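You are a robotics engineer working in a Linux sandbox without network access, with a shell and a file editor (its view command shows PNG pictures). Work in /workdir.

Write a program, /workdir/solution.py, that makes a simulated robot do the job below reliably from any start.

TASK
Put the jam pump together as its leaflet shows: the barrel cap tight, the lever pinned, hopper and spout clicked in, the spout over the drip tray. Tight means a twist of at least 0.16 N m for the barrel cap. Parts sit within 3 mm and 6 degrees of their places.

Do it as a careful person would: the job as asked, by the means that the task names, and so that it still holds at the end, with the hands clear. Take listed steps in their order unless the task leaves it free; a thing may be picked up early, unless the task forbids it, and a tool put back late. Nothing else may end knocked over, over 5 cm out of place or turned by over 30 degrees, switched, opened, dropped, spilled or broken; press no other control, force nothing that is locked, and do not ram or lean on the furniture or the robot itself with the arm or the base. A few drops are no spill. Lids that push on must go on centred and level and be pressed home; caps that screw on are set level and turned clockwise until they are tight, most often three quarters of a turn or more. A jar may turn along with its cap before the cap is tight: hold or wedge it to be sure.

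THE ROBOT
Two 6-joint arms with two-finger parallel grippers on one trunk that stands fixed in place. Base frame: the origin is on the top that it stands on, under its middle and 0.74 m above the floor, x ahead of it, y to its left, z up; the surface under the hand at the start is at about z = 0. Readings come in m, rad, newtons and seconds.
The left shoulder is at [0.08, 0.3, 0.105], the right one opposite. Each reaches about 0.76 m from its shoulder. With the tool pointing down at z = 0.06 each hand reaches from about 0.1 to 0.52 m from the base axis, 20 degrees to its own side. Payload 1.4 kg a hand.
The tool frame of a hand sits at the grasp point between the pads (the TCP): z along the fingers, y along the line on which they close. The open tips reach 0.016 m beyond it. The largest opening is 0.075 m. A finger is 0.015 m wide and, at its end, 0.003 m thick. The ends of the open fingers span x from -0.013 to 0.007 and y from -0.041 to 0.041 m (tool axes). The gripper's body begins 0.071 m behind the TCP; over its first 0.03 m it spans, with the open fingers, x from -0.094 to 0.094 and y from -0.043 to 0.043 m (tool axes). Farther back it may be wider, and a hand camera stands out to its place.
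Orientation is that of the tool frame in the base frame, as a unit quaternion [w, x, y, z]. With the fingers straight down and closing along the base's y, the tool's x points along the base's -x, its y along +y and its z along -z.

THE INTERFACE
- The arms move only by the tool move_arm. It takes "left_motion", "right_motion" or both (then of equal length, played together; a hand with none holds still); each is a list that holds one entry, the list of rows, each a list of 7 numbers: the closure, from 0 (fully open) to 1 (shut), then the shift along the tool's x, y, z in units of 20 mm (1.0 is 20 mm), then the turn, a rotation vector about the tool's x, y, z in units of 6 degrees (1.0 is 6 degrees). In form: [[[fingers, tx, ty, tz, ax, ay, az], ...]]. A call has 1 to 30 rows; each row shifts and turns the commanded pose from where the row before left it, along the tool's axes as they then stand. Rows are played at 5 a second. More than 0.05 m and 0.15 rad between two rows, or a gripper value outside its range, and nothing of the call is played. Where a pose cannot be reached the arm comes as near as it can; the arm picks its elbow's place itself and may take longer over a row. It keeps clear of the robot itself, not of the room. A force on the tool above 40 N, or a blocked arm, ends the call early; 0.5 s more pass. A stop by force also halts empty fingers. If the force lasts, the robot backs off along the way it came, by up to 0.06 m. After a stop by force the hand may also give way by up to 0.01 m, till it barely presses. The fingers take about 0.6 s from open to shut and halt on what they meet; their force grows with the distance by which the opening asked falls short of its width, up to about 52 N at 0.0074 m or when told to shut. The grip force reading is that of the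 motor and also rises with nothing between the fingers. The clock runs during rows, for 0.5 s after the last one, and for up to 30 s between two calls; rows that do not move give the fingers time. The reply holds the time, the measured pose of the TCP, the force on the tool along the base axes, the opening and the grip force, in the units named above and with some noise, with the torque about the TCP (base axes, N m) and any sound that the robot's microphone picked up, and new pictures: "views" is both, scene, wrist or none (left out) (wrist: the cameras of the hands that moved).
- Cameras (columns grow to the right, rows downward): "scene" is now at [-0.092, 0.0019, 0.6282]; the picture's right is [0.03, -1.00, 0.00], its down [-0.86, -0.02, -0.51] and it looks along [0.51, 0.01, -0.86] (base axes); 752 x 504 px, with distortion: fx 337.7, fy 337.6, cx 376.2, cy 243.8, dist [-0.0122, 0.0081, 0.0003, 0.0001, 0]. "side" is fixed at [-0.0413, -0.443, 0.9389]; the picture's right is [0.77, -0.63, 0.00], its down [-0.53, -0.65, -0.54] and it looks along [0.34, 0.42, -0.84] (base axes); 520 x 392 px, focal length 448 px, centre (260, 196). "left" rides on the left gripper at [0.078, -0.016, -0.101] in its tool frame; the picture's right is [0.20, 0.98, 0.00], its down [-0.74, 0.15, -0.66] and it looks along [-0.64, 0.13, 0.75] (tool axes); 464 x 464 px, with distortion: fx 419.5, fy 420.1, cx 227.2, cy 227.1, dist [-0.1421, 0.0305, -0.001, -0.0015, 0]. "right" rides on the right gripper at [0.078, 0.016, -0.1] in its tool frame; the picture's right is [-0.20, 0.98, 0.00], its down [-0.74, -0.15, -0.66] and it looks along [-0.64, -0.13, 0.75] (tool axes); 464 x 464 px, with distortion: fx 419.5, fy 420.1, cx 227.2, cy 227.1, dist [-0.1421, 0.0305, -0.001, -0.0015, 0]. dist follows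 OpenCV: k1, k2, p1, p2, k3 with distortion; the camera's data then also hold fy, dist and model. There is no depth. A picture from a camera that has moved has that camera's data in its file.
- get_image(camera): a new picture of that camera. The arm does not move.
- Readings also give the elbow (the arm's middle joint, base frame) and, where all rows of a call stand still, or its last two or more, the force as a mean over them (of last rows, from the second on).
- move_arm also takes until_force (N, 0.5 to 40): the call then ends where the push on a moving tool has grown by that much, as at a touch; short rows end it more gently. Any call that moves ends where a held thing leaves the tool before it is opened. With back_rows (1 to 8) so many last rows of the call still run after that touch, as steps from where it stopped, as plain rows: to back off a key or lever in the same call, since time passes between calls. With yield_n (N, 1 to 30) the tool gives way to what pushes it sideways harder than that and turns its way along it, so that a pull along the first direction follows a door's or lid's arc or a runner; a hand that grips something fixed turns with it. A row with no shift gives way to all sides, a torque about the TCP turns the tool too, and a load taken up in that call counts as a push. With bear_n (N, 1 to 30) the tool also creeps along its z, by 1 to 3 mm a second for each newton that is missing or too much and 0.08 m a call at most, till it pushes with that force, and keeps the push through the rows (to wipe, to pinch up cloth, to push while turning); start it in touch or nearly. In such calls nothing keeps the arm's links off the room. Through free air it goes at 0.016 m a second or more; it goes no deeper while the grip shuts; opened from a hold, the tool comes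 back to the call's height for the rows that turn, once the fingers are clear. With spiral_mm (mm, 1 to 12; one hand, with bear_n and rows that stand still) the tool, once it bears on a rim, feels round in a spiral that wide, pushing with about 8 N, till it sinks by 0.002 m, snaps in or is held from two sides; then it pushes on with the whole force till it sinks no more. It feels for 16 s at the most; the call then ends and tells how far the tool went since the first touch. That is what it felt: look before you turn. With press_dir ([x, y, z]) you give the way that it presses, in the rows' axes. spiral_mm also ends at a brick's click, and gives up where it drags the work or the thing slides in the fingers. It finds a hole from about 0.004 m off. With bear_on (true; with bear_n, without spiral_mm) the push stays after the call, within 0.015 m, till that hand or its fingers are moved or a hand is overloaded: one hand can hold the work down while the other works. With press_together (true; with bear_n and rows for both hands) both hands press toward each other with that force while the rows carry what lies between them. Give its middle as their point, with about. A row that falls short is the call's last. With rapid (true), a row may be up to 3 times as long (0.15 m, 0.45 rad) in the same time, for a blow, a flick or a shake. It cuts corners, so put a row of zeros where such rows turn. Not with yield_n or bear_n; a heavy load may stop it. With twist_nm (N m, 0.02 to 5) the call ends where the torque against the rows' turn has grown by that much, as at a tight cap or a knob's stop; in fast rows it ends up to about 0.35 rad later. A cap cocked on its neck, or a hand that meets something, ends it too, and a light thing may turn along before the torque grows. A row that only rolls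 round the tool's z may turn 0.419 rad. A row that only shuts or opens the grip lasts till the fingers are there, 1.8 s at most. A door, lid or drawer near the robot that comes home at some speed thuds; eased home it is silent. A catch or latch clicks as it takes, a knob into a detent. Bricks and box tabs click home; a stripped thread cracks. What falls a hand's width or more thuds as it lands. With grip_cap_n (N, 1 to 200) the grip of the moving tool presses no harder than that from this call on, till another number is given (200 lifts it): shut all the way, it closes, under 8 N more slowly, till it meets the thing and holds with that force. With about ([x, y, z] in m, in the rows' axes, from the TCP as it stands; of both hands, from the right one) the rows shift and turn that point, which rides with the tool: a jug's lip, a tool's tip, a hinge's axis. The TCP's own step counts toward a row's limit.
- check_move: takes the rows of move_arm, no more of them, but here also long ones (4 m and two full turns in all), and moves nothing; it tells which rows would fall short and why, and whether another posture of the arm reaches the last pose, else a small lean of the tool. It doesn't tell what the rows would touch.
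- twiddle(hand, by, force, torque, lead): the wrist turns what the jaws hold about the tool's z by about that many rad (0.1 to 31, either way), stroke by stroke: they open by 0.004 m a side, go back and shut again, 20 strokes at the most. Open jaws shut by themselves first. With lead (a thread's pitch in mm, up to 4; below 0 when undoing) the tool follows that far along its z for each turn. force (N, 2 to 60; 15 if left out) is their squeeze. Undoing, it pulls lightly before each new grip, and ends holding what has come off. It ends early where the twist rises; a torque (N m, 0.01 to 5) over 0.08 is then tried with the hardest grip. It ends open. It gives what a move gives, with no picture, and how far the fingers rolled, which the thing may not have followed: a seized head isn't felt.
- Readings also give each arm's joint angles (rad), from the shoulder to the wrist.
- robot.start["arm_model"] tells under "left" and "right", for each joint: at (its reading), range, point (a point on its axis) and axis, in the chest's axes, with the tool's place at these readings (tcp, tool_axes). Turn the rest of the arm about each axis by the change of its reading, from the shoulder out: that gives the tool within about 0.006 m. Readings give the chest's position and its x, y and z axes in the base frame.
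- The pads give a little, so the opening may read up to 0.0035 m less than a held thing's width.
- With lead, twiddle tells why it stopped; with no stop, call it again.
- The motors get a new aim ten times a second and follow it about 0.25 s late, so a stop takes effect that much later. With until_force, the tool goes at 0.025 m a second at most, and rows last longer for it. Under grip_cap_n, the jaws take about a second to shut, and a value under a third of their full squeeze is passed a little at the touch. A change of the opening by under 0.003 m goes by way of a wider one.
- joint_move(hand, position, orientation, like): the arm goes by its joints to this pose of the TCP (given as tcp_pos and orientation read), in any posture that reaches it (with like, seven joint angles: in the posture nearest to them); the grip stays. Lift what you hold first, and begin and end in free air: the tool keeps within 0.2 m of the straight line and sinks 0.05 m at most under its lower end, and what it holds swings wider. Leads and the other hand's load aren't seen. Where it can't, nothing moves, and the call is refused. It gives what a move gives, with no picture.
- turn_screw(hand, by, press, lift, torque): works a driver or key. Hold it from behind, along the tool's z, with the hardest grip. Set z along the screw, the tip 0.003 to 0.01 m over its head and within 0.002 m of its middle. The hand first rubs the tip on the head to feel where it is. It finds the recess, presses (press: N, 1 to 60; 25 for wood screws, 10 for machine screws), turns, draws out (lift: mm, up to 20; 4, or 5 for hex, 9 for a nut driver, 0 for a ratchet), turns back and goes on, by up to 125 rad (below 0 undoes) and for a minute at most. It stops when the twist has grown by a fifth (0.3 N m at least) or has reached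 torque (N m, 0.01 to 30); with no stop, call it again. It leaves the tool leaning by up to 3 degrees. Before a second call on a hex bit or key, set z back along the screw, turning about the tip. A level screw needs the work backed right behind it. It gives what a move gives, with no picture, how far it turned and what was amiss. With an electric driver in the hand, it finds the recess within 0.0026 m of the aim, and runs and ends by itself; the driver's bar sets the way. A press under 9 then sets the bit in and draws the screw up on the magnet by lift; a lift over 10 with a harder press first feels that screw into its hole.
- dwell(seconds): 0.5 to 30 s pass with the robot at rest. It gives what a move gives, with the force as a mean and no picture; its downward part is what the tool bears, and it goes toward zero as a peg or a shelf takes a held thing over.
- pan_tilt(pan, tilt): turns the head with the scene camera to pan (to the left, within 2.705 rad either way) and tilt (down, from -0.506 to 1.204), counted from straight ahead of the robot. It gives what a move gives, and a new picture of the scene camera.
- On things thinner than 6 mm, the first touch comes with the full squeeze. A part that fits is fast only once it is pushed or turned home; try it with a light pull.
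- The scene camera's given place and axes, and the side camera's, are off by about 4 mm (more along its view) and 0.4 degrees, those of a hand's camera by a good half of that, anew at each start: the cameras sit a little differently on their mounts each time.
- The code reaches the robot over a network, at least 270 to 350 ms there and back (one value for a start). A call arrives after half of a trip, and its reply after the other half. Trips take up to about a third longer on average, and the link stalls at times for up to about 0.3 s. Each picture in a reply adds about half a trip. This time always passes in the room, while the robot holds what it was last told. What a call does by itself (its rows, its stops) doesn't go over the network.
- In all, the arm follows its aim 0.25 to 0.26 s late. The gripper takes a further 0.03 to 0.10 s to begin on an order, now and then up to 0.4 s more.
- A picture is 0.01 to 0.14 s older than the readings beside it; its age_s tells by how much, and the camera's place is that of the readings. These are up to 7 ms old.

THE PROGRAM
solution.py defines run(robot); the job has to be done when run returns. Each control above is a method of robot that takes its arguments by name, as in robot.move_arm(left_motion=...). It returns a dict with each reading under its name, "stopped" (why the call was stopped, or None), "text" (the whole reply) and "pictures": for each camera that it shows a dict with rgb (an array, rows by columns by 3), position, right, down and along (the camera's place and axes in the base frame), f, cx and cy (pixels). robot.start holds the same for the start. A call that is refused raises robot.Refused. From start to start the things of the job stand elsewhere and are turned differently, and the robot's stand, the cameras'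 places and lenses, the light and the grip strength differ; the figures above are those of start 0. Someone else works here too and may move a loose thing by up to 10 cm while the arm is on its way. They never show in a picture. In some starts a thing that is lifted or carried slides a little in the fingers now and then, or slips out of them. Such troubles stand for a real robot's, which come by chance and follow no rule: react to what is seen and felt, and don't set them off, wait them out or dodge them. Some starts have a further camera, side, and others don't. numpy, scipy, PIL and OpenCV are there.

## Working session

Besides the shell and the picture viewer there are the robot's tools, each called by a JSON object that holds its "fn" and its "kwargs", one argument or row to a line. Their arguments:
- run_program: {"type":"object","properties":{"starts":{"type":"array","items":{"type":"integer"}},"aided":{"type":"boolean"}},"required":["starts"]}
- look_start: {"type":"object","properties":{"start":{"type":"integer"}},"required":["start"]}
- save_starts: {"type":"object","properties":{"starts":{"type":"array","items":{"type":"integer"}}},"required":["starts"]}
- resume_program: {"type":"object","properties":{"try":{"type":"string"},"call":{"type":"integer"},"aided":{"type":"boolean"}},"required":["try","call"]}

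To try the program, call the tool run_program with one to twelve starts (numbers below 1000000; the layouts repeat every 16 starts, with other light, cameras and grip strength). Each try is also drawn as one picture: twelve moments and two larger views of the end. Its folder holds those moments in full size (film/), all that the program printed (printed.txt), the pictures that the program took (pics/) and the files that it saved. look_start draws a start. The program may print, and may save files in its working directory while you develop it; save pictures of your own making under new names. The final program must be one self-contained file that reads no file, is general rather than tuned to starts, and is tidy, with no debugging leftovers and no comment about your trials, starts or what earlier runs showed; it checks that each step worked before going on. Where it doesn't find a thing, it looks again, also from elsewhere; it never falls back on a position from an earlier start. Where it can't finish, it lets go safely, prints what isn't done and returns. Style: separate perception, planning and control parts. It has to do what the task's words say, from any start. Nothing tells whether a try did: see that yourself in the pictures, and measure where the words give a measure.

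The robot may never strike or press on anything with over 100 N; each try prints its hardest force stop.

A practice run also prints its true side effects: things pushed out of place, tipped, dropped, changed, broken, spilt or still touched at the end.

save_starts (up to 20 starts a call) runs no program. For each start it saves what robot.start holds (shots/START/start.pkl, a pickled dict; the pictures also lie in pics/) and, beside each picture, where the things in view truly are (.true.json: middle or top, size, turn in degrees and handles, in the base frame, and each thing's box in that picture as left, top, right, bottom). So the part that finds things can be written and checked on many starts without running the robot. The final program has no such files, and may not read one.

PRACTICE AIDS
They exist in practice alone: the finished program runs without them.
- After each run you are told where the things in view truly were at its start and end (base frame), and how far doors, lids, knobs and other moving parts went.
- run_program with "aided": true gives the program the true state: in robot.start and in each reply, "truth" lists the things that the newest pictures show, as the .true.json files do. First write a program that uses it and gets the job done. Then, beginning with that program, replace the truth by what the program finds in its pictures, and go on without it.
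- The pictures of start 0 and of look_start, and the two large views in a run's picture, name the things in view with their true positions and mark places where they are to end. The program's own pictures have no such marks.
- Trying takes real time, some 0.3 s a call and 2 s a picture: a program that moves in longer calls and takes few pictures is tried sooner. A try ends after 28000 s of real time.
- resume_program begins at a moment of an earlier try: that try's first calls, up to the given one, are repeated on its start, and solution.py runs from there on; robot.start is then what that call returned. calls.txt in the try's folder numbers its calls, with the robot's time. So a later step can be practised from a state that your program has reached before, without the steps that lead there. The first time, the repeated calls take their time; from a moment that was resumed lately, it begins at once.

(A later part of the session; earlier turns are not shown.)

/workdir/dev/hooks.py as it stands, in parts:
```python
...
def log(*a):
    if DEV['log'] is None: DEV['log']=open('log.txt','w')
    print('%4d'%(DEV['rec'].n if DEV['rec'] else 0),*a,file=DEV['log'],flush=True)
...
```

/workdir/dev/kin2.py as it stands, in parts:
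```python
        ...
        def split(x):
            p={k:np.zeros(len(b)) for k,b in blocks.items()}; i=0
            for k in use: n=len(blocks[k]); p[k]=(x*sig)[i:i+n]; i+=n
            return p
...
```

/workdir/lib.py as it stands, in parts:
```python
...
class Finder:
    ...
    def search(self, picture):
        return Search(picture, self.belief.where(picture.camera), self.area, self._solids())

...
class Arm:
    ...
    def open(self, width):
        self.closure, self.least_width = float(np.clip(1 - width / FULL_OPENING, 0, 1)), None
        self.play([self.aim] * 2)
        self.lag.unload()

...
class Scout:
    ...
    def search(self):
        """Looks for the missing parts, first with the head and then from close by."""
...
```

```bash
cd /workdir; awk '/STEP pin/,/STEP spout/' runs/019_start52/log.txt | grep -v "route\|misses" | cut -c1-210 | sed -n 1,110p
```

```text
 440 STEP pin
 441   MOVE pin 1.04 left ('-117/35', array([-0. , -5.9, 19.6])) (array([167.9,  -3.7]), -30)  1.4s
 446      fit l pin OK  sup 0.76 n 147 sur 1.1 d [-1.3  0.7  1. ] [-0.1 -0.  -2. ] vs truth [-0.5 -1.2 -0.5]
 447     settle 1 calls [ 0.5 -1.   1.5] 0.30 deg sag [ 0. -2.  5. -3. -0. -2.] play [0. 2. 2. 2. 0. 1.]
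 448      fit l pin OK  sup 0.68 n 188 sur 1.7 d [0.8 0.2 0.3] [ 0.1 -0.1  0.4] vs truth [-0.3 -1.4 -0.5]
 452     settle 4 calls [ 0.2 -0.4 -0.7] 0.11 deg sag [ 0. -1.  5. -3.  1.  0.] play [0. 2. 1. 1. 1. 1.]
 453     shut w 20.6 F 33.0 True
 455      fit l pin OK  sup 0.73 n 134 sur 1.1 d [-0.2  0.3  1.1] [-0.7 -0.3  0.1] vs truth [ 1.6 -0.2  0.4]
 457      fit l pin OK  sup 0.70 n 134 sur 1.2 d [-0.1  0.1 -0.2] [ 0.5  0.2 -0.1] vs truth [ 0.7 -0.5  1.8]
 459     settle 2 calls [-0.9  1.2 -1.2] 0.55 deg sag [-1. -1.  6. -7. -2.  0.] play [0. 2. 1. 1. 1. 1.]
 459    push pin -120/35 in hand [15.6 -0.1 11.2] [-107.3 -107.4   33.9] vs truth [ 0.7 -0.9  1.3]
 460     bear F0.0 at [-196.5  -29.8   19.8] off [ 0.2 -1.1 -0.2] rot [-0.1  0.2 -0.1] Fread [ 0.6 -0.2  0.4] w 20.6 Tz -0.04
 461     bear F0.0 at [-196.5  -31.5   19.4] off [ 0.2 -2.8  2.6] rot [-0.6  0.1 -0. ] Fread [-0.  -0.8  2.3] w 20.6 Tz 0.00
 462     bear F2.5 at [-196.   -31.6   19.6] off [ 0.7 -2.9  3.2] rot [-0.9  0.1 -0.1] Fread [0.3 0.1 5.8] w 20.6 Tz 0.02
 471      fit l pin OK  sup 0.68 n 145 sur 1.4 d [0.  0.8 1.4] [-0.1 -0.1 -0.6] vs truth [ 0.9 -1.  -0.5]
 472   MOVE pin 0.92 right ('60/40', array([ -0. , -21.2,  19.3])) False  0.2s
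 478      fit r pin OK  sup 0.71 n 156 sur 0.5 d [ 0.5  0.  -0.2] [-0.1  0.   0.4] vs truth [ 1.4 -1.  -0.5]
 478      fit r base OK  sup 0.78 n 431 sur 1.6 d [1.1 0.7 0.7] [-0.  -0.1  0.1] vs truth [ 0.3  0.1 -0. ]
 478      fit r tray OK  sup 0.73 n 253 sur 3.1 d [-1.2 -0.4 -1. ] [ 0.4 -0.7  0.1] vs truth [ 0.5 -2.1  1. ]
 478      fit r ball BAD None vs truth [1.1 0.5 0.1]
 478      fit r spout OK  sup 0.64 n 188 sur 1.3 d [-2.1 -0.8 -0.9] [ 0.  -0.   0.1] vs truth [-0.4 -0.3 -0.5]
 479     settle 1 calls [ 0.6  0.3 -1.8] 0.55 deg sag [-0. -5.  2.  0. -1.  1.] play [1. 3. 3. 1. 2. 1.]
 480      fit r pin OK  sup 0.66 n 139 sur 0.9 d [0.4 0.2 0.2] [-0.  0. -0.] vs truth [ 0.7 -1.1 -0.5]
 480      fit r tray OK  sup 0.62 n 189 sur 3.3 d [ 2.6  2.6 -0.2] [0.1 0.5 0. ] vs truth [ 0.5 -2.2  0.8]
 480      fit r spout OK  sup 0.65 n 185 sur 1.3 d [-1.6 -0.7  0. ] [-0.1  0.   0. ] vs truth [-0.4 -0.3 -0.5]
 485     settle 5 calls [ 0.3 -1.5 -1.5] 0.29 deg sag [ 1. -2. -0.  3.  1.  3.] play [1. 2. 2. 1. 1. 1.]
 486     shut w 20.6 F 33.5 True
 488      fit r pin OK  sup 0.87 n 62 sur 1.2 d [0.3 0.5 0.6] [ 0.2  0.6 -0.8] vs truth [ 0.5 -1.1  0.7]
 492      fit r pin OK  sup 0.93 n 41 sur 2.8 d [ 1.2 -1.3 -6.7] [-18.5  -0.5  -2.4] vs truth [ 5.2 -0.5 -8.2]
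 492      fit r base OK  sup 0.76 n 453 sur 1.7 d [-0.3  0.2  0.1] [-0.1  0.2 -0.2] vs truth [ 0.3  0.1 -0.1]
 492      fit r ball BAD None vs truth [1.1 0.5 0.1]
 492      fit r cage OK  sup 0.74 n 52 sur 0.8 d [-0.2  0.8 -0.4] [ 0.1  0.1 -0. ] vs truth [ 0.4  1.  -1.5]
 492      fit r piston BAD sup 0.92 n 33 sur 1.0 d [ 0.5  0.5 -1.3] [0.1 0.7 0. ] vs truth [ 0.6 -0.2  1.3]
 492      fit r lever OK  sup 0.82 n 120 sur 2.3 d [1.2 1.2 0.2] [ 0.3 -0.9  0.3] vs truth [2.5 0.6 0. ]
 492      fit r leaflet BAD None vs truth [-0.8  0.2 -0.6]
 496     settle 4 calls [-0.2  0.3 -0.4] 0.13 deg sag [-4. -6.  9. -4. -5.  0.] play [1. 2. 1. 1. 1. 1.]
 497      fit r pin OK  sup 0.88 n 40 sur 0.3 d [ 0.1  0.4 -0. ] [-0.  -0.  -0.1] vs truth [ 3.9  3.2 -7.3]
 497      fit r base OK  sup 0.80 n 238 sur 2.0 d [-1.2  0.8 -0.1] [ 0.   0.1 -0.2] vs truth [ 0.3  0.1 -0.1]
 497      fit r ball BAD None vs truth [1.1 0.5 0.1]
 497      fit r cage OK  sup 0.71 n 51 sur 0.8 d [-0.2  0.6  0.1] [ 0.1  0.2 -0. ] vs truth [ 0.5  1.  -1.4]
 497      fit r piston BAD sup 0.68 n 36 sur 0.9 d [-0.  -0.1 -0.9] [0.1 0.8 0. ] vs truth [ 0.6 -0.2  1.3]
 497      fit r lever OK  sup 0.91 n 140 sur 2.2 d [0.  0.8 0.1] [-0.2 -0.5  0.1] vs truth [ 2.6  0.7 -0.2]
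 497      fit r hopper OK  sup 0.72 n 188 sur 1.2 d [ 0.1  0.1 -0.5] [ 0.   0.1 -0. ] vs truth [ 0.1  1.  -0. ]
 501     settle 4 calls [0.6 0.5 0.4] 0.32 deg sag [-4. -6.  9. -5. -4.  1.] play [1. 2. 1. 0. 1. 2.]
 501    push pin 93/58/-11 in hand [-0.8 -1.3 31.5] [ 94.9 -89.5 -52.1] vs truth [ 4.6  3.3 -6.6]
 502     bear F0.0 at [ 81.1 -69.9 148.7] off [ 0.4  0.3 -0.3] rot [ 0.1  0.  -0.2] Fread [ 2.  -0.6 -0.2] w 20.6 Tz 0.03
 503     bear F0.0 at [ 81.1 -66.5 148.5] off [ 0.4  0.4 -0.5] rot [ 0.3  0.  -0.2] Fread [ 0.5 -1.1 -1.1] w 20.6 Tz 0.03
 504     bear F0.0 at [ 80.8 -63.2 148.6] off [ 0.1  0.2 -0.4] rot [ 0.3  0.2 -0.2] Fread [ 0.8 -1.1 -1.1] w 20.6 Tz 0.02
 505     bear F0.0 at [ 83.2 -63.  146.6] off [ 2.5 -7.7 -2.4] rot [-0.5  0.8 -1.4] Fread [ 1.1 -3.7  1. ] w 20.6 Tz 0.08
 506     bear F2.5 at [ 82.9 -63.  146.3] off [ 2.2 -8.  -2.7] rot [-0.8  0.7 -1.2] Fread [ 2.  -6.8  0.6] w 20.6 Tz 0.06
 507     bear F5.0 at [ 82.6 -63.3 145.3] off [ 1.9 -8.3 -3.7] rot [-0.9  0.6 -1.1] Fread [ 0.2 -9.1  0.2] w 20.6 Tz 0.05
 508     bear F7.5 at [ 82.3 -63.5 144.8] off [ 1.6 -8.1 -4.2] rot [-1.1  0.7 -1.1] Fread [ -1.4 -11.5  -0.9] w 20.6 Tz 0.06
 509     bear F10.5 at [ 81.5 -63.4 144.1] off [ 0.8 -7.9 -4.9] rot [-1.2  0.7 -1.3] Fread [  1.5 -15.9  -0.1] w 20.6 Tz 0.03
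 510     bear F14.7 at [ 80.8 -63.5 143.1] off [ 0.1 -8.1 -5.9] rot [-1.5  1.  -0.7] Fread [ -1.  -18.7  -1. ] w 20.6 Tz 0.04
 511     bear F16.0 at [ 80.3 -63.5 142.7] off [-0.4 -7.9 -6.3] rot [-1.5  0.9 -0.8] Fread [ -3.3 -19.4  -1.7] w 20.6 Tz -0.02
 514      fit r pin OK  sup 0.90 n 40 sur 0.5 d [ 0.1  0.7 -0. ] [-0.1 -0.  -0.1] vs truth [ 4.6  3.6 -7. ]
 514    inserted pin short 28.2 [0.134, 0.172]
 514 TROUBLE the pin sticks on its way in
 517   MOVE pin 1.36 right ('92/58/-10', array([ -0.1, -27.6,  15.9])) False  2.0s
 519      fit r pin OK  sup 0.92 n 41 sur 0.4 d [ 0.   0.6 -0. ] [-0.  0. -0.] vs truth [ 4.   5.  -7.3]
 519      fit r base OK  sup 0.79 n 310 sur 1.7 d [-1.3  1.3  0. ] [ 0.   0.1 -0.1] vs truth [ 0.3  0.1 -0. ]
 519      fit r ball BAD None vs truth [1.1 0.5 0.1]
 519      fit r cage OK  sup 0.75 n 49 sur 1.7 d [-1.8  2.8 -1.1] [-0.3 -0.  -0. ] vs truth [ 0.5  1.  -1.5]
 519      fit r piston BAD sup 0.81 n 36 sur 0.8 d [ 0.5  0.4 -1. ] [0.1 0.5 0. ] vs truth [ 0.6 -0.2  1.3]
 519      fit r lever OK  sup 0.87 n 156 sur 1.3 d [-0.3  1.1  0.1] [-0.1 -0.2  0. ] vs truth [ 2.4  0.7 -0.1]
 519      fit r hopper OK  sup 0.67 n 221 sur 0.6 d [ 0.1  0.6 -0.4] [-0.  0. -0.] vs truth [ 0.1  1.  -0.1]
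 523     settle 4 calls [0.3 0.2 0. ] 0.18 deg sag [-4. -6.  8. -5. -2. -0.] play [1. 1. 1. 1. 1. 0.]
 524      fit r pin OK  sup 0.82 n 41 sur 0.3 d [ 0.   0.3 -0. ] [ 0.   0.2 -0.1] vs truth [ 4.2  4.1 -6.8]
 524      fit r base OK  sup 0.80 n 239 sur 1.2 d [-0.3  0.3  0. ] [ 0.   0.  -0.2] vs truth [ 0.3  0.1 -0. ]
 524      fit r ball BAD None vs truth [1.1 0.5 0.1]
 524      fit r cage OK  sup 0.74 n 50 sur 1.3 d [-1.3  2.1 -0.8] [-0.3 -0.  -0. ] vs truth [ 0.5  1.  -1.5]
 524      fit r piston BAD sup 0.83 n 34 sur 1.0 d [ 0.  -0.6 -0.8] [ 0.1  0.7 -0. ] vs truth [ 0.6 -0.2  1.3]
 524      fit r lever OK  sup 0.92 n 140 sur 0.9 d [-0.   0.7  0.2] [-0.2 -0.1 -0. ] vs truth [ 2.4  0.8 -0.1]
 524     settle 0 calls [0.3 0.4 0.1] 0.10 deg sag [-4. -6.  8. -5. -2. -0.] play [1. 1. 1. 1. 1. 0.]
 524    push pin 93/58/-11 in hand [-1.  -1.4 32. ] [ 94.9 -89.2 -52.1] vs truth [ 4.3  4.1 -6.8]
 525     bear F0.0 at [ 81.6 -71.2 149.6] off [ 0.9 -0.8  0.6] rot [ 0.2 -0.2  0.1] Fread [ 0.9 -0.4 -0.7] w 20.6 Tz -0.01
 526     bear F0.0 at [ 80.8 -68.6 149.7] off [ 0.1 -0.3  0.7] rot [ 0.2 -0.1  0.1] Fread [ 1.5 -0.3 -0.1] w 20.6 Tz 0.01
 527     bear F0.0 at [ 81.2 -65.8 149.7] off [ 0.5 -0.2  0.7] rot [ 0.3 -0.1  0.2] Fread [ 1.3 -0.3 -0.5] w 20.6 Tz -0.02
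 528     bear F0.0 at [ 81.1 -63.4 149.9] off [ 0.4 -0.6  0.9] rot [ 0.3 -0.2  0.2] Fread [ 0.4  0.2 -0.1] w 20.6 Tz -0.02
 529     bear F0.0 at [ 82.8 -62.4 147.8] off [ 2.1 -7.1 -1.2] rot [-0.4  0.5 -0.8] Fread [ 0.8 -3.9  0.6] w 20.6 Tz 0.05
 530     bear F2.5 at [ 82.3 -62.5 147.2] off [ 1.6 -8.1 -1.8] rot [-0.5  0.7 -1.1] Fread [-0.2 -5.8  0.3] w 20.6 Tz 0.06
 531     bear F5.0 at [ 82.  -62.6 146.8] off [ 1.3 -8.1 -2.2] rot [-0.9  0.8 -1.1] Fread [-1.4 -9.  -0.3] w 20.6 Tz 0.10
 532     bear F7.5 at [ 81.5 -62.6 146. ] off [ 0.8 -8.  -3. ] rot [-1.   0.7 -1.1] Fread [ -0.6 -11.4  -0.1] w 20.6 Tz 0.04
 533     bear F10.5 at [ 81.  -62.8 145.4] off [ 0.3 -8.1 -3.6] rot [-1.2  0.6 -0.9] Fread [ -0.4 -14.1   0. ] w 20.6 Tz 0.08
 534     bear F14.7 at [ 79.9 -62.9 144.9] off [-0.8 -8.1 -4.1] rot [-1.2  0.9 -0.8] Fread [  1.8 -19.6   0.8] w 20.6 Tz 0.09
 535     bear F16.0 at [ 79.7 -62.3 143.4] off [-1.  -7.4 -5.6] rot [-1.1  1.2 -1. ] Fread [  0.9 -19.6   0.3] w 20.6 Tz 0.05
 538      fit r pin OK  sup 0.84 n 42 sur 1.3 d [ 0.   1.8 -0. ] [-0.1 -0.2 -0.1] vs truth [ 4.2  4.5 -8.3]
 538    inserted pin short 27.2 [0.133, 0.172]
 538 TROUBLE the pin sticks on its way in
 541   MOVE pin 1.36 right ('92/57/-10', array([ -0. , -28.3,  15.8])) False  1.7s
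 543      fit r pin OK  sup 0.85 n 42 sur 0.6 d [ 0.   0.7 -0.1] [0.1 0.  0. ] vs truth [ 5.1  5.4 -7.8]
 543      fit r base OK  sup 0.79 n 314 sur 1.3 d [-0.9  0.9 -0.2] [-0.   0.  -0.1] vs truth [ 0.3  0.1 -0. ]
 543      fit r ball BAD None vs truth [1.1 0.5 0.1]
 543      fit r cage OK  sup 0.80 n 50 sur 1.4 d [-1.3  2.2 -0.8] [-0.2 -0.  -0. ] vs truth [ 0.6  1.  -1.6]
 543      fit r piston BAD sup 0.88 n 36 sur 0.8 d [ 0.8  0.6 -1. ] [0.  0.3 0. ] vs truth [ 0.6 -0.2  1.3]
 543      fit r lever OK  sup 0.90 n 158 sur 1.0 d [-0.2  1.5  0. ] [-0.1 -0.1 -0. ] vs truth [ 2.3  0.9 -0.1]
 543      fit r hopper OK  sup 0.70 n 219 sur 0.9 d [-0.2 -0.8  0. ] [ 0.   0.1 -0. ] vs truth [ 0.1  0.9 -0.1]
 546     settle 3 calls [-0.2  0.4 -0.7] 0.13 deg sag [-3. -4.  8. -6. -1.  3.] play [1. 1. 1. 1. 2. 1.]
 547      fit r pin OK  sup 0.82 n 42 sur 0.4 d [ 0.1  0.4 -0.1] [ 0.  -0.1  0. ] vs truth [ 4.9  5.2 -7.6]
 547      fit r base OK  sup 0.81 n 242 sur 1.1 d [-0.7  0.5  0.1] [ 0.1  0.1 -0.1] vs truth [ 0.4  0.1 -0. ]
 547      fit r ball BAD None vs truth [1.1 0.5 0.2]
 547      fit r piston BAD sup 0.55 n 35 sur 0.9 d [ 1.1 -0.6 -0.1] [-0.1 -0.6 -0. ] vs truth [ 0.6 -0.2  1.3]
 547      fit r lever OK  sup 0.88 n 139 sur 0.6 d [ 0.1  0.8 -0.1] [-0. -0. -0.] vs truth [ 2.3  0.9 -0.1]
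 547      fit r hopper OK  sup 0.71 n 196 sur 0.9 d [ 0.1 -0.9  0.1] [ 0.   0.1 -0. ] vs truth [ 0.1  0.9 -0.1]
 552     settle 5 calls [ 1.1 -0.  -0.1] 0.11 deg sag [-3. -6.  9. -5. -1.  1.] play [1. 1. 1. 0. 2. 1.]
 552    push pin 93/58/-11 in hand [-1.4 -1.4 32.6] [ 94.9 -89.3 -52.3] vs truth [ 5.1  4.7 -7.9]
 553     bear F0.0 at [ 81.1 -70.6 147.5] off [ 0.4  0.3 -1.5] rot [ 0.   0.1 -0.1] Fread [ 2.9 -1.2  0.1] w 20.6 Tz 0.02
 554     bear F0.0 at [ 79.8 -67.8 147.8] off [-0.9 -0.2 -1.2] rot [ 0.   0.4 -0. ] Fread [-0.8  0.7 -1. ] w 20.6 Tz 0.00
 555     bear F0.0 at [ 80.4 -64.3 148.5] off [-0.3  0.5 -0.5] rot [0.2 0.  0.1] Fread [ 1.3 -0.  -0.4] w 20.6 Tz 0.03
 556     bear F0.0 at [ 82.2 -61.6 146. ] off [ 1.5 -5.3 -3. ] rot [-0.4  0.5 -0.8] Fread [ 0.2 -3.7  1.4] w 20.6 Tz 0.02
```

```bash
cd /workdir; cat dev/crops.py; python -m dev.crops 019_start52 pin 110 488 492 497 519
```

```text
"usage: crops.py run name half call... -> tmp/a.png; crops round the fitted part"
from dev.scans import *
run,name,H=sys.argv[1],sys.argv[2],int(sys.argv[3]); calls=list(map(int,sys.argv[4:]))
R={n:r for n,k,a,r in read(run)}; ims=[]; F={f[0]:f for f in fits(run) if f[2]==name}
for n in calls:
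    f=F[n]; p=Picture(R[n]['pictures'][f[1].split()[0]]); P=f[3] if f[4] is None else f[4]
    im=draw(p,[(SHAPES[name],P,(),(0,255,0) if f[5] else (255,0,0))],k=1,flip=False); c=np.clip(p.project(apply(P,np.mean(SHAPES[name].bounds,0))).astype(int),H,464-H)
    ims.append(label(np.ascontiguousarray(im[c[1]-H:c[1]+H,c[0]-H:c[0]+H][::-1,::-1]),n))
    print(n,[(t['centre'],t.get('tilt'),t.get('foot_top_z')) for t in R[n].get('truth') or [] if NAME.get(t['name'])==name])
save('a',grid(ims,int(os.environ.get('N',4))))
488 [([0.171, -0.007, 0.053], 90, [0.044, 0.063])]
492 [([0.439, -0.107, 0.151], 89, [0.139, 0.162])]
497 [([0.438, -0.082, 0.156], 107, [0.137, 0.175])]
519 [([0.44, -0.115, 0.156], 108, [0.137, 0.175])]
```

View /workdir/tmp/a.png

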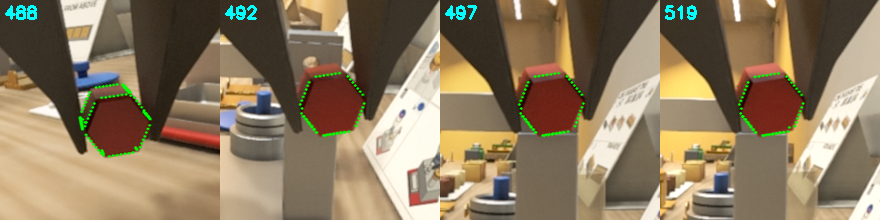

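```bash
cd /workdir; cat > dev/t_slide.py <<'E'
"large in-hand corrections in logs, with the error against the truth before and after"
import sys,re,glob,numpy as np
for f in sorted(glob.glob('/workdir/runs/%s_*/log.txt'%sys.argv[1])):
    held=None; last={}
    for l in open(f):
        m=re.search(r'MOVE (\w+)',l)
        if m: part=m[1]
        if 'shut w' in l and 'True' in l: held=part; k=0
        if 'INSPECT' in l or 'inserted' in l and 0: held=None
        m=re.search(r'fit (\w) (\w+) (OK |BAD) sup ([\d.]+) n (\d+) sur ([\d.]+) d \[(.*?)\] \[(.*?)\] vs truth \[(.*?)\]',l)
        if m and m[2]==held:
            d=np.array(m[7].split(),float); a=np.array(m[8].split(),float); e=np.array(m[9].split(),float); k+=1
            if np.linalg.norm(d)>3 or np.linalg.norm(a)>4: print(f.split('/')[-2],l[:4],held,'look',k,m[3],'sup',m[4],'n',m[5],'was',last.get(held),'d',d,a,'err',e)
            last[held]=(m[4],m[5],e)
E
python dev/t_slide.py 019 | cut -c1-220; python dev/t_slide.py 018 | cut -c1-220
```

```text
019_start48  146 cage look 5 OK  sup 0.84 n 58 was ('0.91', '8', array([ 3. ,  1.4, -1.4])) d [-2.1 -1.8  2.8] [ 0.1 -2.3 -0. ] err [0.7 0.8 0.2]
019_start48  360 lever look 4 OK  sup 0.73 n 181 was ('0.89', '198', array([-0. ,  0.1, -0.1])) d [ 3.3 -0.2 -1.4] [ 0.2 -0.   0.1] err [-0.9  1.6 -0.2]
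019_start48  447 pin look 5 OK  sup 0.86 n 59 was ('0.81', '63', array([ 1.8, -2.1,  0.1])) d [-1.5  1.   1.7] [ 4.4 -0.7  4.1] err [-1.3  0.5  0.9]
019_start48  453 pin look 6 OK  sup 0.73 n 126 was ('0.86', '59', array([-1.3,  0.5,  0.9])) d [ 1.1 -0.5 -2. ] [ 0.2 -3.5 -3.1] err [0.1 0.1 0.4]
019_start48  456 pin look 8 OK  sup 0.77 n 126 was ('0.63', '126', array([ 0.8, -1.7,  0.3])) d [ 0.2 -0.2 -2.2] [-3.9 -1.3 -1.3] err [ 1.8 -1.6 -0.8]
019_start48  511 spout look 1 OK  sup 0.62 n 102 was None d [1.6 5.9 2. ] [-3.8 -1.2 -3.8] err [ 215.9 -182.    74.5]
019_start48  755 spout look 3 BAD sup 0.38 n 137 was ('0.37', '79', array([5.3, 1.4, 2.9])) d [-5.9  5.7 -0.9] [-0.4  0.2  1.6] err [5.4 1.3 2.8]
019_start48  765 spout look 6 BAD sup 0.42 n 79 was ('0.26', '144', array([4.5, 1.3, 1.9])) d [ 2.9  1.1 -0.7] [-0.3  0.3  0.6] err [ 6.1 -3.8  3. ]
019_start49  160 cage look 5 BAD sup 0.97 n 9 was ('0.81', '151', array([ 1.4,  1.1, -1.3])) d [-1.9 -0.2  0.7] [-0.3  4.2 -0.1] err [ 1.  -0.3 -1.5]
019_start49  163 cage look 6 OK  sup 0.82 n 56 was ('0.97', '9', array([ 1. , -0.3, -1.5])) d [-2.9  0.8  2.3] [ 0.2 -1.6  0. ] err [-0.1  1.9 -0.2]
019_start49  175 piston look 1 OK  sup 0.63 n 139 was None d [-10.5   1.   -7.9] [ 1.3 10.5  0. ] err [-2.  -2.2  9.4]
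019_start49  197 piston look 1 OK  sup 0.72 n 132 was ('0.83', '256', array([ 1. ,  0.6, -0.1])) d [ 1.4 -0.1 -3. ] [ 0.9  1.4 -0.1] err [ 2.1  0.3 -0.5]
019_start49  417 lever look 4 OK  sup 0.75 n 178 was ('0.87', '191', array([-0.9,  0.4, -0.1])) d [ 2.8  0.2 -1.2] [ 0.3 -0.1  0.2] err [-1.3  1.7 -0.2]
019_start49  536 spout look 1 OK  sup 0.73 n 126 was None d [ 0.6  0.2 -0.5] [-0.5  1.4 -7.3] err [ 1.   3.1 -1.1]
019_start52   71 tray look 1 OK  sup 0.72 n 164 was None d [ 3.8 -0.3 -2.8] [ 0.4 -0.7  0.5] err [ 3.4 -3.  -0.2]
019_start52   73 tray look 2 OK  sup 0.79 n 165 was ('0.72', '164', array([ 3.4, -3. , -0.2])) d [ 3.  -0.4 -1.5] [-0.5 -0.6 -0.7] err [ 5.1 -0.3 -0.5]
019_start52   89 tray look 4 OK  sup 0.83 n 162 was ('0.87', '165', array([ 4.3, -1. , -1.7])) d [-1.   0.1  0.6] [-0.1  5.1  0.1] err [ 4.2 -0.7 -1.5]
019_start52   93 tray look 5 OK  sup 0.81 n 234 was ('0.83', '162', array([ 4.2, -0.7, -1.5])) d [-2.4  2.8 -0.3] [0.3 1.  0.5] err [ 2.6  1.9 -1.2]
019_start52  194 cage look 5 BAD sup 0.96 n 9 was ('0.82', '159', array([ 1.6,  0.6, -2.3])) d [-2.3 -0.1  0.7] [-0.1  4.7 -0.1] err [ 0.7  0.8 -2.1]
019_start52  197 cage look 6 OK  sup 0.79 n 56 was ('0.96', '9', array([ 0.7,  0.8, -2.1])) d [-2.7 -0.4  2.9] [ 0.2 -2.   0. ] err [-1.4  1.5 -0.4]
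019_start52  259 cap look 2 OK  sup 0.87 n 164 was ('0.87', '154', array([ 2.9, -0.6,  0.1])) d [ 0.4 -0.2 -4.5] [-0.3  0.1 -0.1] err [ 2.6  1.3 -0.8]
019_start52  393 lever look 1 OK  sup 0.68 n 72 was None d [ 0.4 -0.7 -4.2] [-0.   2.2 -0.1] err [ 2.8 -0.  -3.2]
019_start52  408 lever look 4 OK  sup 0.63 n 73 was ('0.59', '59', array([ 4.2, -1.5, -0.1])) d [-2.4  3.  -7.9] [4.4 5.3 0.7] err [ 2.   1.2 -2.5]
019_start52  492 pin look 2 OK  sup 0.93 n 41 was ('0.87', '62', array([ 0.5, -1.1,  0.7])) d [ 1.2 -1.3 -6.7] [-18.5  -0.5  -2.4] err [ 5.2 -0.5 -8.2]
019_start52  605 pin look 14 BAD sup 0.43 n 50 was ('0.89', '29', array([ 5.1,  5.6, -8. ])) d [ 1.3  0.1 -6. ] [1.9 3.8 0.3] err [ 51.5  73.5 151.9]
019_start52  609 pin look 15 BAD sup 0.36 n 135 was ('0.43', '50', array([ 51.5,  73.5, 151.9])) d [1.3 4.6 7.7] [-4.3  0.8  3.5] err [ 51.5  73.5 151.9]
019_start52  609 pin look 16 BAD sup 0.36 n 135 was ('0.36', '135', array([ 51.5,  73.5, 151.9])) d [1.2 4.8 7.5] [-4.4  0.9  3.4] err [ 51.5  73.5 151.9]
019_start52  612 pin look 17 BAD sup 0.41 n 149 was ('0.36', '135', array([ 51.5,  73.5, 151.9])) d [-0.   1.1  0.7] [-4.1  1.8  2.3] err [ 51.5  73.5 151.9]
019_start52  612 pin look 18 BAD sup 0.41 n 149 was ('0.41', '149', array([ 51.5,  73.5, 151.9])) d [0.1 1.1 0.5] [-4.2  2.1  2.1] err [ 51.5  73.5 151.9]
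019_start52  614 pin look 19 BAD sup 0.48 n 172 was ('0.41', '149', array([ 51.5,  73.5, 151.9])) d [ 3.  -5.   1.3] [-7.7  2.1  1.6] err [ 51.5  73.5 151.9]
019_start52  614 pin look 20 BAD sup 0.49 n 171 was ('0.48', '172', array([ 51.5,  73.5, 151.9])) d [ 3.  -5.   1.2] [-7.8  2.3  1.7] err [ 51.5  73.5 151.9]
019_start53   70 tray look 1 OK  sup 0.85 n 171 was None d [ 6.5 -0.4 -2.3] [ 0.  -1.6  0.1] err [ 3.3 -1.8  0.2]
019_start53   73 tray look 2 OK  sup 0.90 n 170 was ('0.85', '171', array([ 3.3, -1.8,  0.2])) d [ 2.8 -0.3 -1.8] [-0.1  0.1 -0.3] err [ 4.8  0.2 -1. ]
019_start53   92 tray look 5 OK  sup 0.88 n 224 was ('0.91', '169', array([ 4.6, -1.5, -2.4])) d [-2.5  0.8 -3. ] [ 0.   0.7 -0.6] err [ 0.1  1.  -0.3]
019_start53  366 lever look 3 OK  sup 0.93 n 116 was ('0.77', '94', array([ 0.2, -0.2,  2.2])) d [-5.  -5.1  1.1] [-0.1  0.1 -0.2] err [-3.  -3.3 -0.1]
019_start53  370 lever look 4 OK  sup 0.67 n 173 was ('0.93', '116', array([-3. , -3.3, -0.1])) d [5.2 0.7 1.6] [-0.1 -0.1 -0. ] err [ 1.1  0.5 -0. ]
019_start53  419 lever look 5 OK  sup 0.80 n 139 was ('0.85', '99', array([1.1, 1.2, 0.4])) d [ 1.7 -1.3 -0.1] [-1.   6.7 -1.6] err [3.6 1.5 9. ]
019_start53  421 lever look 6 BAD sup 0.77 n 190 was ('0.80', '139', array([3.6, 1.5, 9. ])) d [-2.2 -0.2 -0.1] [ 0.3 -4.8  1.4] err [3.6 1.5 9. ]
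019_start53  421 lever look 7 OK  sup 0.87 n 193 was ('0.77', '190', array([3.6, 1.5, 9. ])) d [ 0.7  0.5 -2.2] [ 1.2 -6.   1.6] err [ 1.3 -0.4  1.2]
019_start53  481 pin look 8 BAD sup 0.53 n 104 was ('0.73', '59', array([ 2.2, -0.5, -1.2])) d [ 2.5 -3.5 -3.7] [ 1.  -2.  -0.5] err [ 0.6 16.5 -0.2]
019_start53  483 pin look 9 BAD sup 0.51 n 113 was ('0.53', '104', array([ 0.6, 16.5, -0.2])) d [ 0.3  1.5 -1.5] [ 0.5 -8.3  5.3] err [ 0.6 16.5 -0.2]
019_start53  483 pin look 10 BAD sup 0.55 n 114 was ('0.51', '113', array([ 0.6, 16.5, -0.2])) d [ 0.7  1.7 -1.7] [  0.7 -10.    5.6] err [ 0.6 16.5 -0.2]
019_start53  622 hopper look 1 OK  sup 0.73 n 221 was None d [-1.3 -1.6  2.2] [-1.4 -0.9 -0.4] err [0.1 1.6 0.5]
019_start53  692 lid look 5 OK  sup 0.85 n 193 was ('0.75', '254', array([-0.2,  0.3, -0.9])) d [-0.7 -3.3 -1.2] [ 0.1 -0.1 -0.1] err [ 0.7  0.2 -0.9]
019_start55  149 cage look 1 OK  sup 0.84 n 155 was None d [-1.2  0.1 -4.4] [-0.3  0.6 -0. ] err [ 0.9  1.8 -0.1]
019_start55  173 cage look 6 OK  sup 0.82 n 58 was ('0.84', '9', array([ 1. ,  0.1, -0.9])) d [-2.1  0.1  2.6] [ 1.2 -1.1  0. ] err [-0.3  0.8  0.6]
019_start55  183 piston look 1 BAD sup 0.78 n 185 was None d [  2.2  -0.9 -18.8] [-0.4 -4.1 -0.3] err [ 1.   0.2 18.3]
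019_start55  185 piston look 2 BAD sup 0.80 n 185 was ('0.78', '185', array([ 1. ,  0.2, 18.3])) d [  1.9  -1.  -18.6] [-0.6 -3.7 -0.2] err [ 3.   1.  18.1]
019_start55  191 piston look 3 OK  sup 0.62 n 127 was ('0.80', '185', array([ 3. ,  1. , 18.1])) d [-24.5  -4.2  -3.3] [-3.4 17.8 -0.7] err [-0.6  0.9 10.2]
019_start55  197 piston look 4 OK  sup 0.80 n 92 was ('0.62', '127', array([-0.6,  0.9, 10.2])) d [-12.3  -0.8  -8.8] [-0.9 10.9 -0.3] err [-0.9  3.   0.5]
019_start55  209 piston look 5 OK  sup 0.81 n 86 was ('0.80', '92', array([-0.9,  3. ,  0.5])) d [-12.6  -0.1   1.3] [-0.2 10.3  0.4] err [-0.8  2.9  1.8]
019_start55  249 piston look 10 OK  sup 0.86 n 54 was ('0.87', '36', array([ 2. , -1.8,  1.3])) d [-3.5  1.5 -1. ] [0.4 0.6 0. ] err [ 1.5 -0.   0.9]
019_start55  263 cap look 1 OK  sup 0.86 n 151 was None d [-0.3  0.5  3.2] [ 0.4 -0.7  0.2] err [-0.  -1.8  0.8]
019_start55  447 lever look 6 OK  sup 0.82 n 165 was ('0.87', '105', array([ 2. , -0.2,  1.1])) d [ 1.5 -1.4 -2. ] [-2.3  6.7 -1.7] err [4.  1.4 7.9]
019_start55  449 lever look 8 OK  sup 0.90 n 155 was ('0.83', '156', array([-0.1,  0.4,  4.3])) d [ 3.7 -0.2 -3.4] [-1.2 -1.3  0.2] err [ 0.4 -0.2  1.9]
019_start55  497 pin look 6 OK  sup 0.87 n 107 was ('0.87', '59', array([ 2.4,  0.3, -0.2])) d [-0.3 -3.   0.2] [1.7 0.2 0.2] err [ 2.1 -1.6 -0.3]
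019_start55  628 lid look 1 OK  sup 0.86 n 280 was ('0.84', '299', array([ 1.1,  2.2, -0.8])) d [  0.5  -0.1 -11.8] [-0.2 -0.8 -0.1] err [1.  1.  0.3]
019_start57  176 cage look 5 OK  sup 0.88 n 32 was ('0.84', '164', array([ 1.3,  0.4, -0.8])) d [-8.8 -0.4  3.2] [-0.3 14.6 -0.6] err [-2.3  2.9  1. ]
019_start57  180 cage look 6 OK  sup 0.64 n 68 was ('0.88', '32', array([-2.3,  2.9,  1. ])) d [-2.6 -1.8 -2. ] [-0.6  0.8  0. ] err [-5.1  2.8 -0.6]
019_start57  185 cage look 10 OK  sup 0.66 n 29 was ('0.56', '30', array([-2.8,  0.6, -2.7])) d [ 1.9 -0.7  0.7] [-1.5 -4.6 -0. ] err [-2.1  0.1 -2.6]
019_start57  188 cage look 12 OK  sup 0.66 n 33 was ('0.57', '33', array([-2. ,  0.1, -2.6])) d [1.8 2.1 1.1] [ 3.4 -4.9  0. ] err [-0.8  0.4 -2.4]
019_start57  211 cage look 3 OK  sup 0.89 n 54 was ('0.97', '9', array([ 2.4, -1.1, -4.1])) d [0.3 1.8 3.3] [ 0.3 -2.2  0. ] err [ 1.1 -0.1 -1.3]
019_start57  442 lever look 1 OK  sup 0.79 n 91 was None d [-1.   0.6  3. ] [-0.9 -0.7  0.2] err [-0.6  1.7  1.3]
019_start57  535 pin look 6 OK  sup 0.80 n 130 was ('0.78', '59', array([ 0.7, -0.9, -0.3])) d [-0.7 -1.2 -1.6] [ 1.1  6.1 -3. ] err [ 1.9 -1.1 -0.4]
019_start57  684 lid look 4 OK  sup 0.78 n 251 was ('0.82', '247', array([ 0.7,  0.7, -0.6])) d [-3.2 -0.5  0.3] [-0.9  5.2 -0.2] err [ 0.5  1.2 -0.9]
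019_start59  412 piston look 1 OK  sup 0.69 n 158 was None d [ -3.8   0.1 -10.4] [ 0.3  4.2 -0. ] err [1.4 1.8 4.6]
019_start59  414 piston look 2 OK  sup 0.75 n 162 was ('0.69', '158', array([1.4, 1.8, 4.6])) d [ 3.  -0.4 -2.2] [-0.1 -1.6 -0.1] err [-0.6  0.3  2.8]
019_start59  459 piston look 11 OK  sup 0.86 n 83 was ('0.90', '8', array([0.5, 0.4, 2.3])) d [3.6 5.3 2.3] [-2.4 -3.1  0. ] err [0.2 7.2 2.7]
019_start59  462 piston look 14 OK  sup 0.73 n 43 was ('0.22', '31', array([0. , 7.3, 3.4])) d [ 1.2 -3.   0.5] [ 2.6  2.  -0. ] err [4.  4.1 3.5]
019_start59  717 lever look 6 OK  sup 0.90 n 160 was ('0.84', '111', array([2.2, 0.5, 0.4])) d [-1.1 -1.2 -5.3] [-0.6  5.6  1.5] err [1.7 1.7 7.9]
019_start59  812 spout look 2 OK  sup 0.71 n 105 was ('0.65', '142', array([-2.1,  0. , -0.1])) d [ 1.1 -0.1 -0.2] [ 0.1 -0.7 -6.8] err [2.5 2.  0.2]
019_start59  833 spout look 4 OK  sup 0.80 n 128 was ('0.77', '99', array([ 2.1,  3.4, -0.7])) d [-0.3 -0.2 -0.2] [-0.2  0.1  6.6] err [ 1.6 -0.1 -1.2]
019_start59  895 hopper look 1 OK  sup 0.61 n 280 was None d [-2.1 -2.   2.8] [-1.5  0.6 -0.3] err [1.9 1.2 0.7]
019_start62  157 hopper look 1 OK  sup 0.71 n 354 was None d [-2.  -0.6  2.3] [-0.6  0.3 -0.1] err [ 1.2  0.5 -0.5]
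019_start62  185 cage look 1 OK  sup 0.81 n 134 was ('0.73', '208', array([ 2.3,  0. , -0.4])) d [-3.2 -0.5 -0.8] [-4.7  0.8 -1. ] err [1.9 1.4 1.3]
019_start62  224 cage look 5 OK  sup 0.88 n 27 was ('0.82', '157', array([ 2.1,  0.5, -1.9])) d [-9.7  0.9  3.8] [ 1.6 14.1  0.1] err [-3.3 -3.3  0.9]
019_start62  232 cage look 10 OK  sup 0.83 n 62 was ('0.68', '60', array([-3.1, -2.7,  4.1])) d [ 3.3 -1.4  3. ] [ 0.8  1.1 -0. ] err [ 0.7 -0.6  5.7]
019_start62  235 cage look 12 OK  sup 0.65 n 46 was ('0.60', '44', array([ 0.8, -0.6,  5.6])) d [ 2.  -0.4 -1. ] [ 2.5 -4.7  0. ] err [ 1.1 -0.6  5.3]
019_start62  246 cage look 1 OK  sup 0.81 n 69 was ('0.65', '46', array([ 1.1, -0.6,  5.3])) d [-2.   0.3  0.3] [-0.1 -4.1  0.4] err [-0.4 -0.5  8.2]
019_start62  251 cage look 2 OK  sup 0.78 n 108 was ('0.81', '69', array([-0.4, -0.5,  8.2])) d [-11.2   0.7  -7.8] [0.9 9.5 0.4] err [-7.2 -7.4 -0.8]
019_start62  257 cage look 3 BAD sup 0.56 n 132 was ('0.78', '108', array([-7.2, -7.4, -0.8])) d [-0.5 -0.3  0.1] [-0.6  4.9  0. ] err [-7.2 -7.4  0.2]
019_start62  260 cage look 4 BAD sup 0.61 n 41 was ('0.56', '132', array([-7.2, -7.4,  0.2])) d [ 6.4 -0.4  0.5] [-0.7  3.9  0. ] err [-7.2 -7.4  0.2]
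019_start62  260 cage look 5 OK  sup 0.58 n 58 was ('0.61', '41', array([-7.2, -7.4,  0.2])) d [1.5 4.1 0.4] [-6.8  1.9  0. ] err [-9.8 -2.   0.7]
019_start62  263 cage look 7 BAD sup 0.47 n 129 was ('0.44', '114', array([-9.8, -2. ,  0.7])) d [ 1.2  2.7 -1.8] [2.2 0.1 0. ] err [-9.8 -2.   0.7]
019_start62  266 cage look 8 BAD sup 0.55 n 44 was ('0.47', '129', array([-9.8, -2. ,  0.7])) d [ 0.   0.8 -7. ] [ 0.8 -2.3 -0. ] err [-9.8 -2.   0.7]
019_start62  266 cage look 9 OK  sup 0.61 n 46 was ('0.55', '44', array([-9.8, -2. ,  0.7])) d [-0.7 -0.4 -6.2] [ 0.2 -3.5 -0. ] err [-11.   -4.6  -4.9]
019_start62  500 lever look 1 OK  sup 0.81 n 76 was None d [-2.  -0.4 -3.7] [0.2 0.4 0. ] err [ 1.3 -1.8  1. ]
019_start62  610 spout look 1 OK  sup 0.69 n 136 was None d [-1.9 -0.4  2.8] [-0.3 -1.  -6.3] err [ 0.4 -0.4 -0.8]
019_start62  707 hopper look 2 BAD sup 0.52 n 234 was ('0.76', '223', array([ 2. , -1.3,  0.2])) d [ 3.8 -0.3  0.1] [-0.1 -0.9  0.1] err [-0.4  2.3  3.7]
019_start62  713 hopper look 3 BAD sup 0.50 n 232 was ('0.52', '234', array([-0.4,  2.3,  3.7])) d [ 4.1 -0.3 -0.1] [-0.1 -1.6  0.1] err [-0.5  1.7  3. ]
019_start62  716 hopper look 4 BAD sup 0.51 n 231 was ('0.50', '232', array([-0.5,  1.7,  3. ])) d [ 4.2 -0.3 -0.1] [-0.  -1.8  0.1] err [-1.6  1.5  2.5]
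019_start62  724 hopper look 5 BAD sup 0.53 n 233 was ('0.51', '231', array([-1.6,  1.5,  2.5])) d [ 4.2 -0.6 -0.1] [-0.1 -2.2 -0. ] err [-1.   1.6  2.4]
019_start62  726 hopper look 6 OK  sup 0.58 n 231 was ('0.53', '233', array([-1. ,  1.6,  2.4])) d [ 4.4 -0.6 -0.2] [-0.2 -2.5 -0.1] err [0.5 0.4 2.5]
018_start34  456 cap look 39 OK  sup 0.61 n 189 was ('0.63', '157', array([ 1.1,  0. , -1. ])) d [ 2.9 -2.8  2. ] [0.1 0.4 0. ] err [-0.7 -4.5 -0.9]
018_start34  672 cap look 37 OK  sup 0.59 n 182 was ('0.62', '155', array([ 1.2,  1.1, -1.3])) d [-4.5  0.   0.9] [ 0.  -0.2 -0. ] err [ 0.4 -4.6  0. ]
018_start34  677 cap look 38 OK  sup 0.56 n 173 was ('0.59', '182', array([ 0.4, -4.6,  0. ])) d [4.3 0.9 0.7] [0.  0.1 0. ] err [-0.5 -0.2  0.1]
018_start34  913 cap look 38 OK  sup 0.58 n 198 was ('0.62', '144', array([ 1.3, -4. , -1.1])) d [-4.7 -0.3  0.4] [-0. -0.  0.] err [ 0.3 -0.1  0. ]
018_start34 1165 cap look 39 OK  sup 0.56 n 180 was ('0.60', '150', array([ 0.8, -4.8, -1.6])) d [-4.5 -0.3 -0. ] [ 0.  -0.1  0. ] err [ 1.6 -0.9 -0. ]
018_start34 1406 cap look 39 BAD sup 0.50 n 178 was ('0.76', '140', array([ 2.1, -4.8, -0.2])) d [-5.3 -1.6  0.1] [-0.1 -0.   0. ] err [ 3.2 -5.3 -2. ]
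018_start34 1411 cap look 40 OK  sup 0.61 n 197 was ('0.50', '178', array([ 3.2, -5.3, -2. ])) d [-1.7 -2.9  1.1] [0.2 0.2 0. ] err [-0.2 -5.3 -2. ]
018_start34 1639 cap look 38 OK  sup 0.60 n 188 was ('0.65', '149', array([ 0.8,  1.2, -1.9])) d [-4.9  0.8  0.3] [ 0.1 -0.1 -0. ] err [ 1.  -3.9 -0. ]
018_start34 1883 cap look 39 OK  sup 0.60 n 185 was ('0.66', '154', array([ 0.8,  1.2, -1.6])) d [-4.9  0.9 -0. ] [ 0.1 -0.1 -0. ] err [ 1.  -4.1 -0. ]
018_start34 1888 cap look 40 OK  sup 0.59 n 182 was ('0.60', '185', array([ 1. , -4.1, -0. ])) d [3.5 0.9 0.7] [-0.   0.1  0. ] err [ 0.1 -0.5  0. ]
018_start34 2109 cap look 38 OK  sup 0.58 n 153 was ('0.68', '152', array([ 1.9, -4.7, -0.9])) d [-6.2 -0.9  0.9] [-0.1 -0.2  0. ] err [-0.3  1.3  0. ]
018_start35   69 tray look 1 OK  sup 0.87 n 180 was None d [ 2.5  1.6 -3.1] [-0.1 -1.5 -0.3] err [ 3.4 -1.3 -3. ]
018_start35   95 tray look 7 OK  sup 0.71 n 287 was ('0.65', '250', array([ 2.4,  0.3, -3. ])) d [-3.2  1.4  1.1] [-0.6 -3.5  0. ] err [-1.2  1.6 -2.4]
018_start35  459 pin look 6 OK  sup 0.83 n 115 was ('0.77', '48', array([ 1.7, -0.6, -0.2])) d [ 0.1 -3.8  0.6] [ 2.2 -0.5 -0.3] err [ 2.6 -3.1  0.4]
018_start35  471 spout look 1 OK  sup 0.71 n 112 was None d [ 4.6  0.6 -7. ] [-0.2 -6.1 -2.5] err [  0.1   1.9 -10.1]
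018_start35  549 spout look 8 BAD sup 0.28 n 128 was ('0.74', '124', array([ 6.5, -0.3, -5.8])) d [-5.5 -0.4 -1.8] [-2.  -5.  -2.6] err [233.6 -24.1  81.9]
018_start35  551 spout look 9 BAD sup 0.38 n 137 was ('0.28', '128', array([233.6, -24.1,  81.9])) d [-1.7 -2.7 -0.2] [ 1.3 -0.3  2.9] err [233.6 -24.1  82. ]
018_start35  551 spout look 10 BAD sup 0.37 n 138 was ('0.38', '137', array([233.6, -24.1,  82. ])) d [-2.2 -2.4 -0.6] [1.6 0.6 3.1] err [233.6 -24.1  82. ]
018_start35  554 spout look 11 BAD sup 0.43 n 166 was ('0.37', '138', array([233.6, -24.1,  82. ])) d [-2.   5.7 -1.3] [ 3.  -0.1  4.2] err [233.6 -24.1  82. ]
018_start35  554 spout look 12 OK  sup 0.52 n 127 was ('0.43', '166', array([233.6, -24.1,  82. ])) d [-2.3  6.9 -5.1] [-8.4 -4.7 -0.6] err [229.8 -14.1  74.8]
018_start35  584 spout look 1 OK  sup 0.77 n 39 was ('0.20', '157', array([229.8, -14.2,  74.8])) d [ 0.4 -2.5  2.4] [-0.4 -5.3 -5. ] err [ 5.2 -1.6  0.9]
018_start35  592 spout look 3 OK  sup 0.68 n 116 was ('0.72', '39', array([ 5.4, -0. , -2. ])) d [-1.7  2.5 -2. ] [2.  1.  5.2] err [ 3.5 -1.5 -2.4]
018_start35  603 spout look 1 OK  sup 0.69 n 125 was ('0.66', '129', array([ 3.8, -1.6, -2.8])) d [4.2 1.8 2.2] [ 2.6 -7.  -2.5] err [ 5.3 -0.1 -5.8]
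018_start35  627 spout look 5 BAD sup 0.33 n 140 was ('0.76', '107', array([ 1.5,  3. , -7.4])) d [2.2 1.3 1.5] [-5.  -1.9 -2.7] err [ -9.3 -12.4 -14.3]
018_start35  661 spout look 6 BAD sup 0.42 n 170 was ('0.33', '140', array([ -9.3, -12.4, -14.3])) d [-3.2 -3.7  1.4] [ 1.9 -0.1  1.6] err [-12.3  -0.  -21.7]
018_start35  661 spout look 7 OK  sup 0.48 n 147 was ('0.42', '170', array([-12.3,  -0. , -21.7])) d [4.1 6.1 1.3] [-15.8   4.1  -4.1] err [ -6.5  13.4 -19.5]
018_start35  664 spout look 9 BAD sup 0.37 n 176 was ('0.34', '172', array([ -6.5,  13.4, -19.5])) d [ 0.5  0.6 -0.1] [-3.5  2.7  3. ] err [ -6.5  13.4 -19.5]
018_start35  669 spout look 11 OK  sup 0.59 n 180 was ('0.41', '179', array([ -6.5,  13.4, -19.5])) d [-3.8  1.4 -1.4] [-0.2  7.2 -2.4] err [ -7.1  16.  -18. ]
018_start38  143 cage look 4 BAD sup 0.96 n 8 was ('0.82', '149', array([ 1.2,  0.7, -1.6])) d [-7.6  0.6  2.8] [ 1.2 14.9  0.3] err [ 0.6  2.7 -1.1]
```

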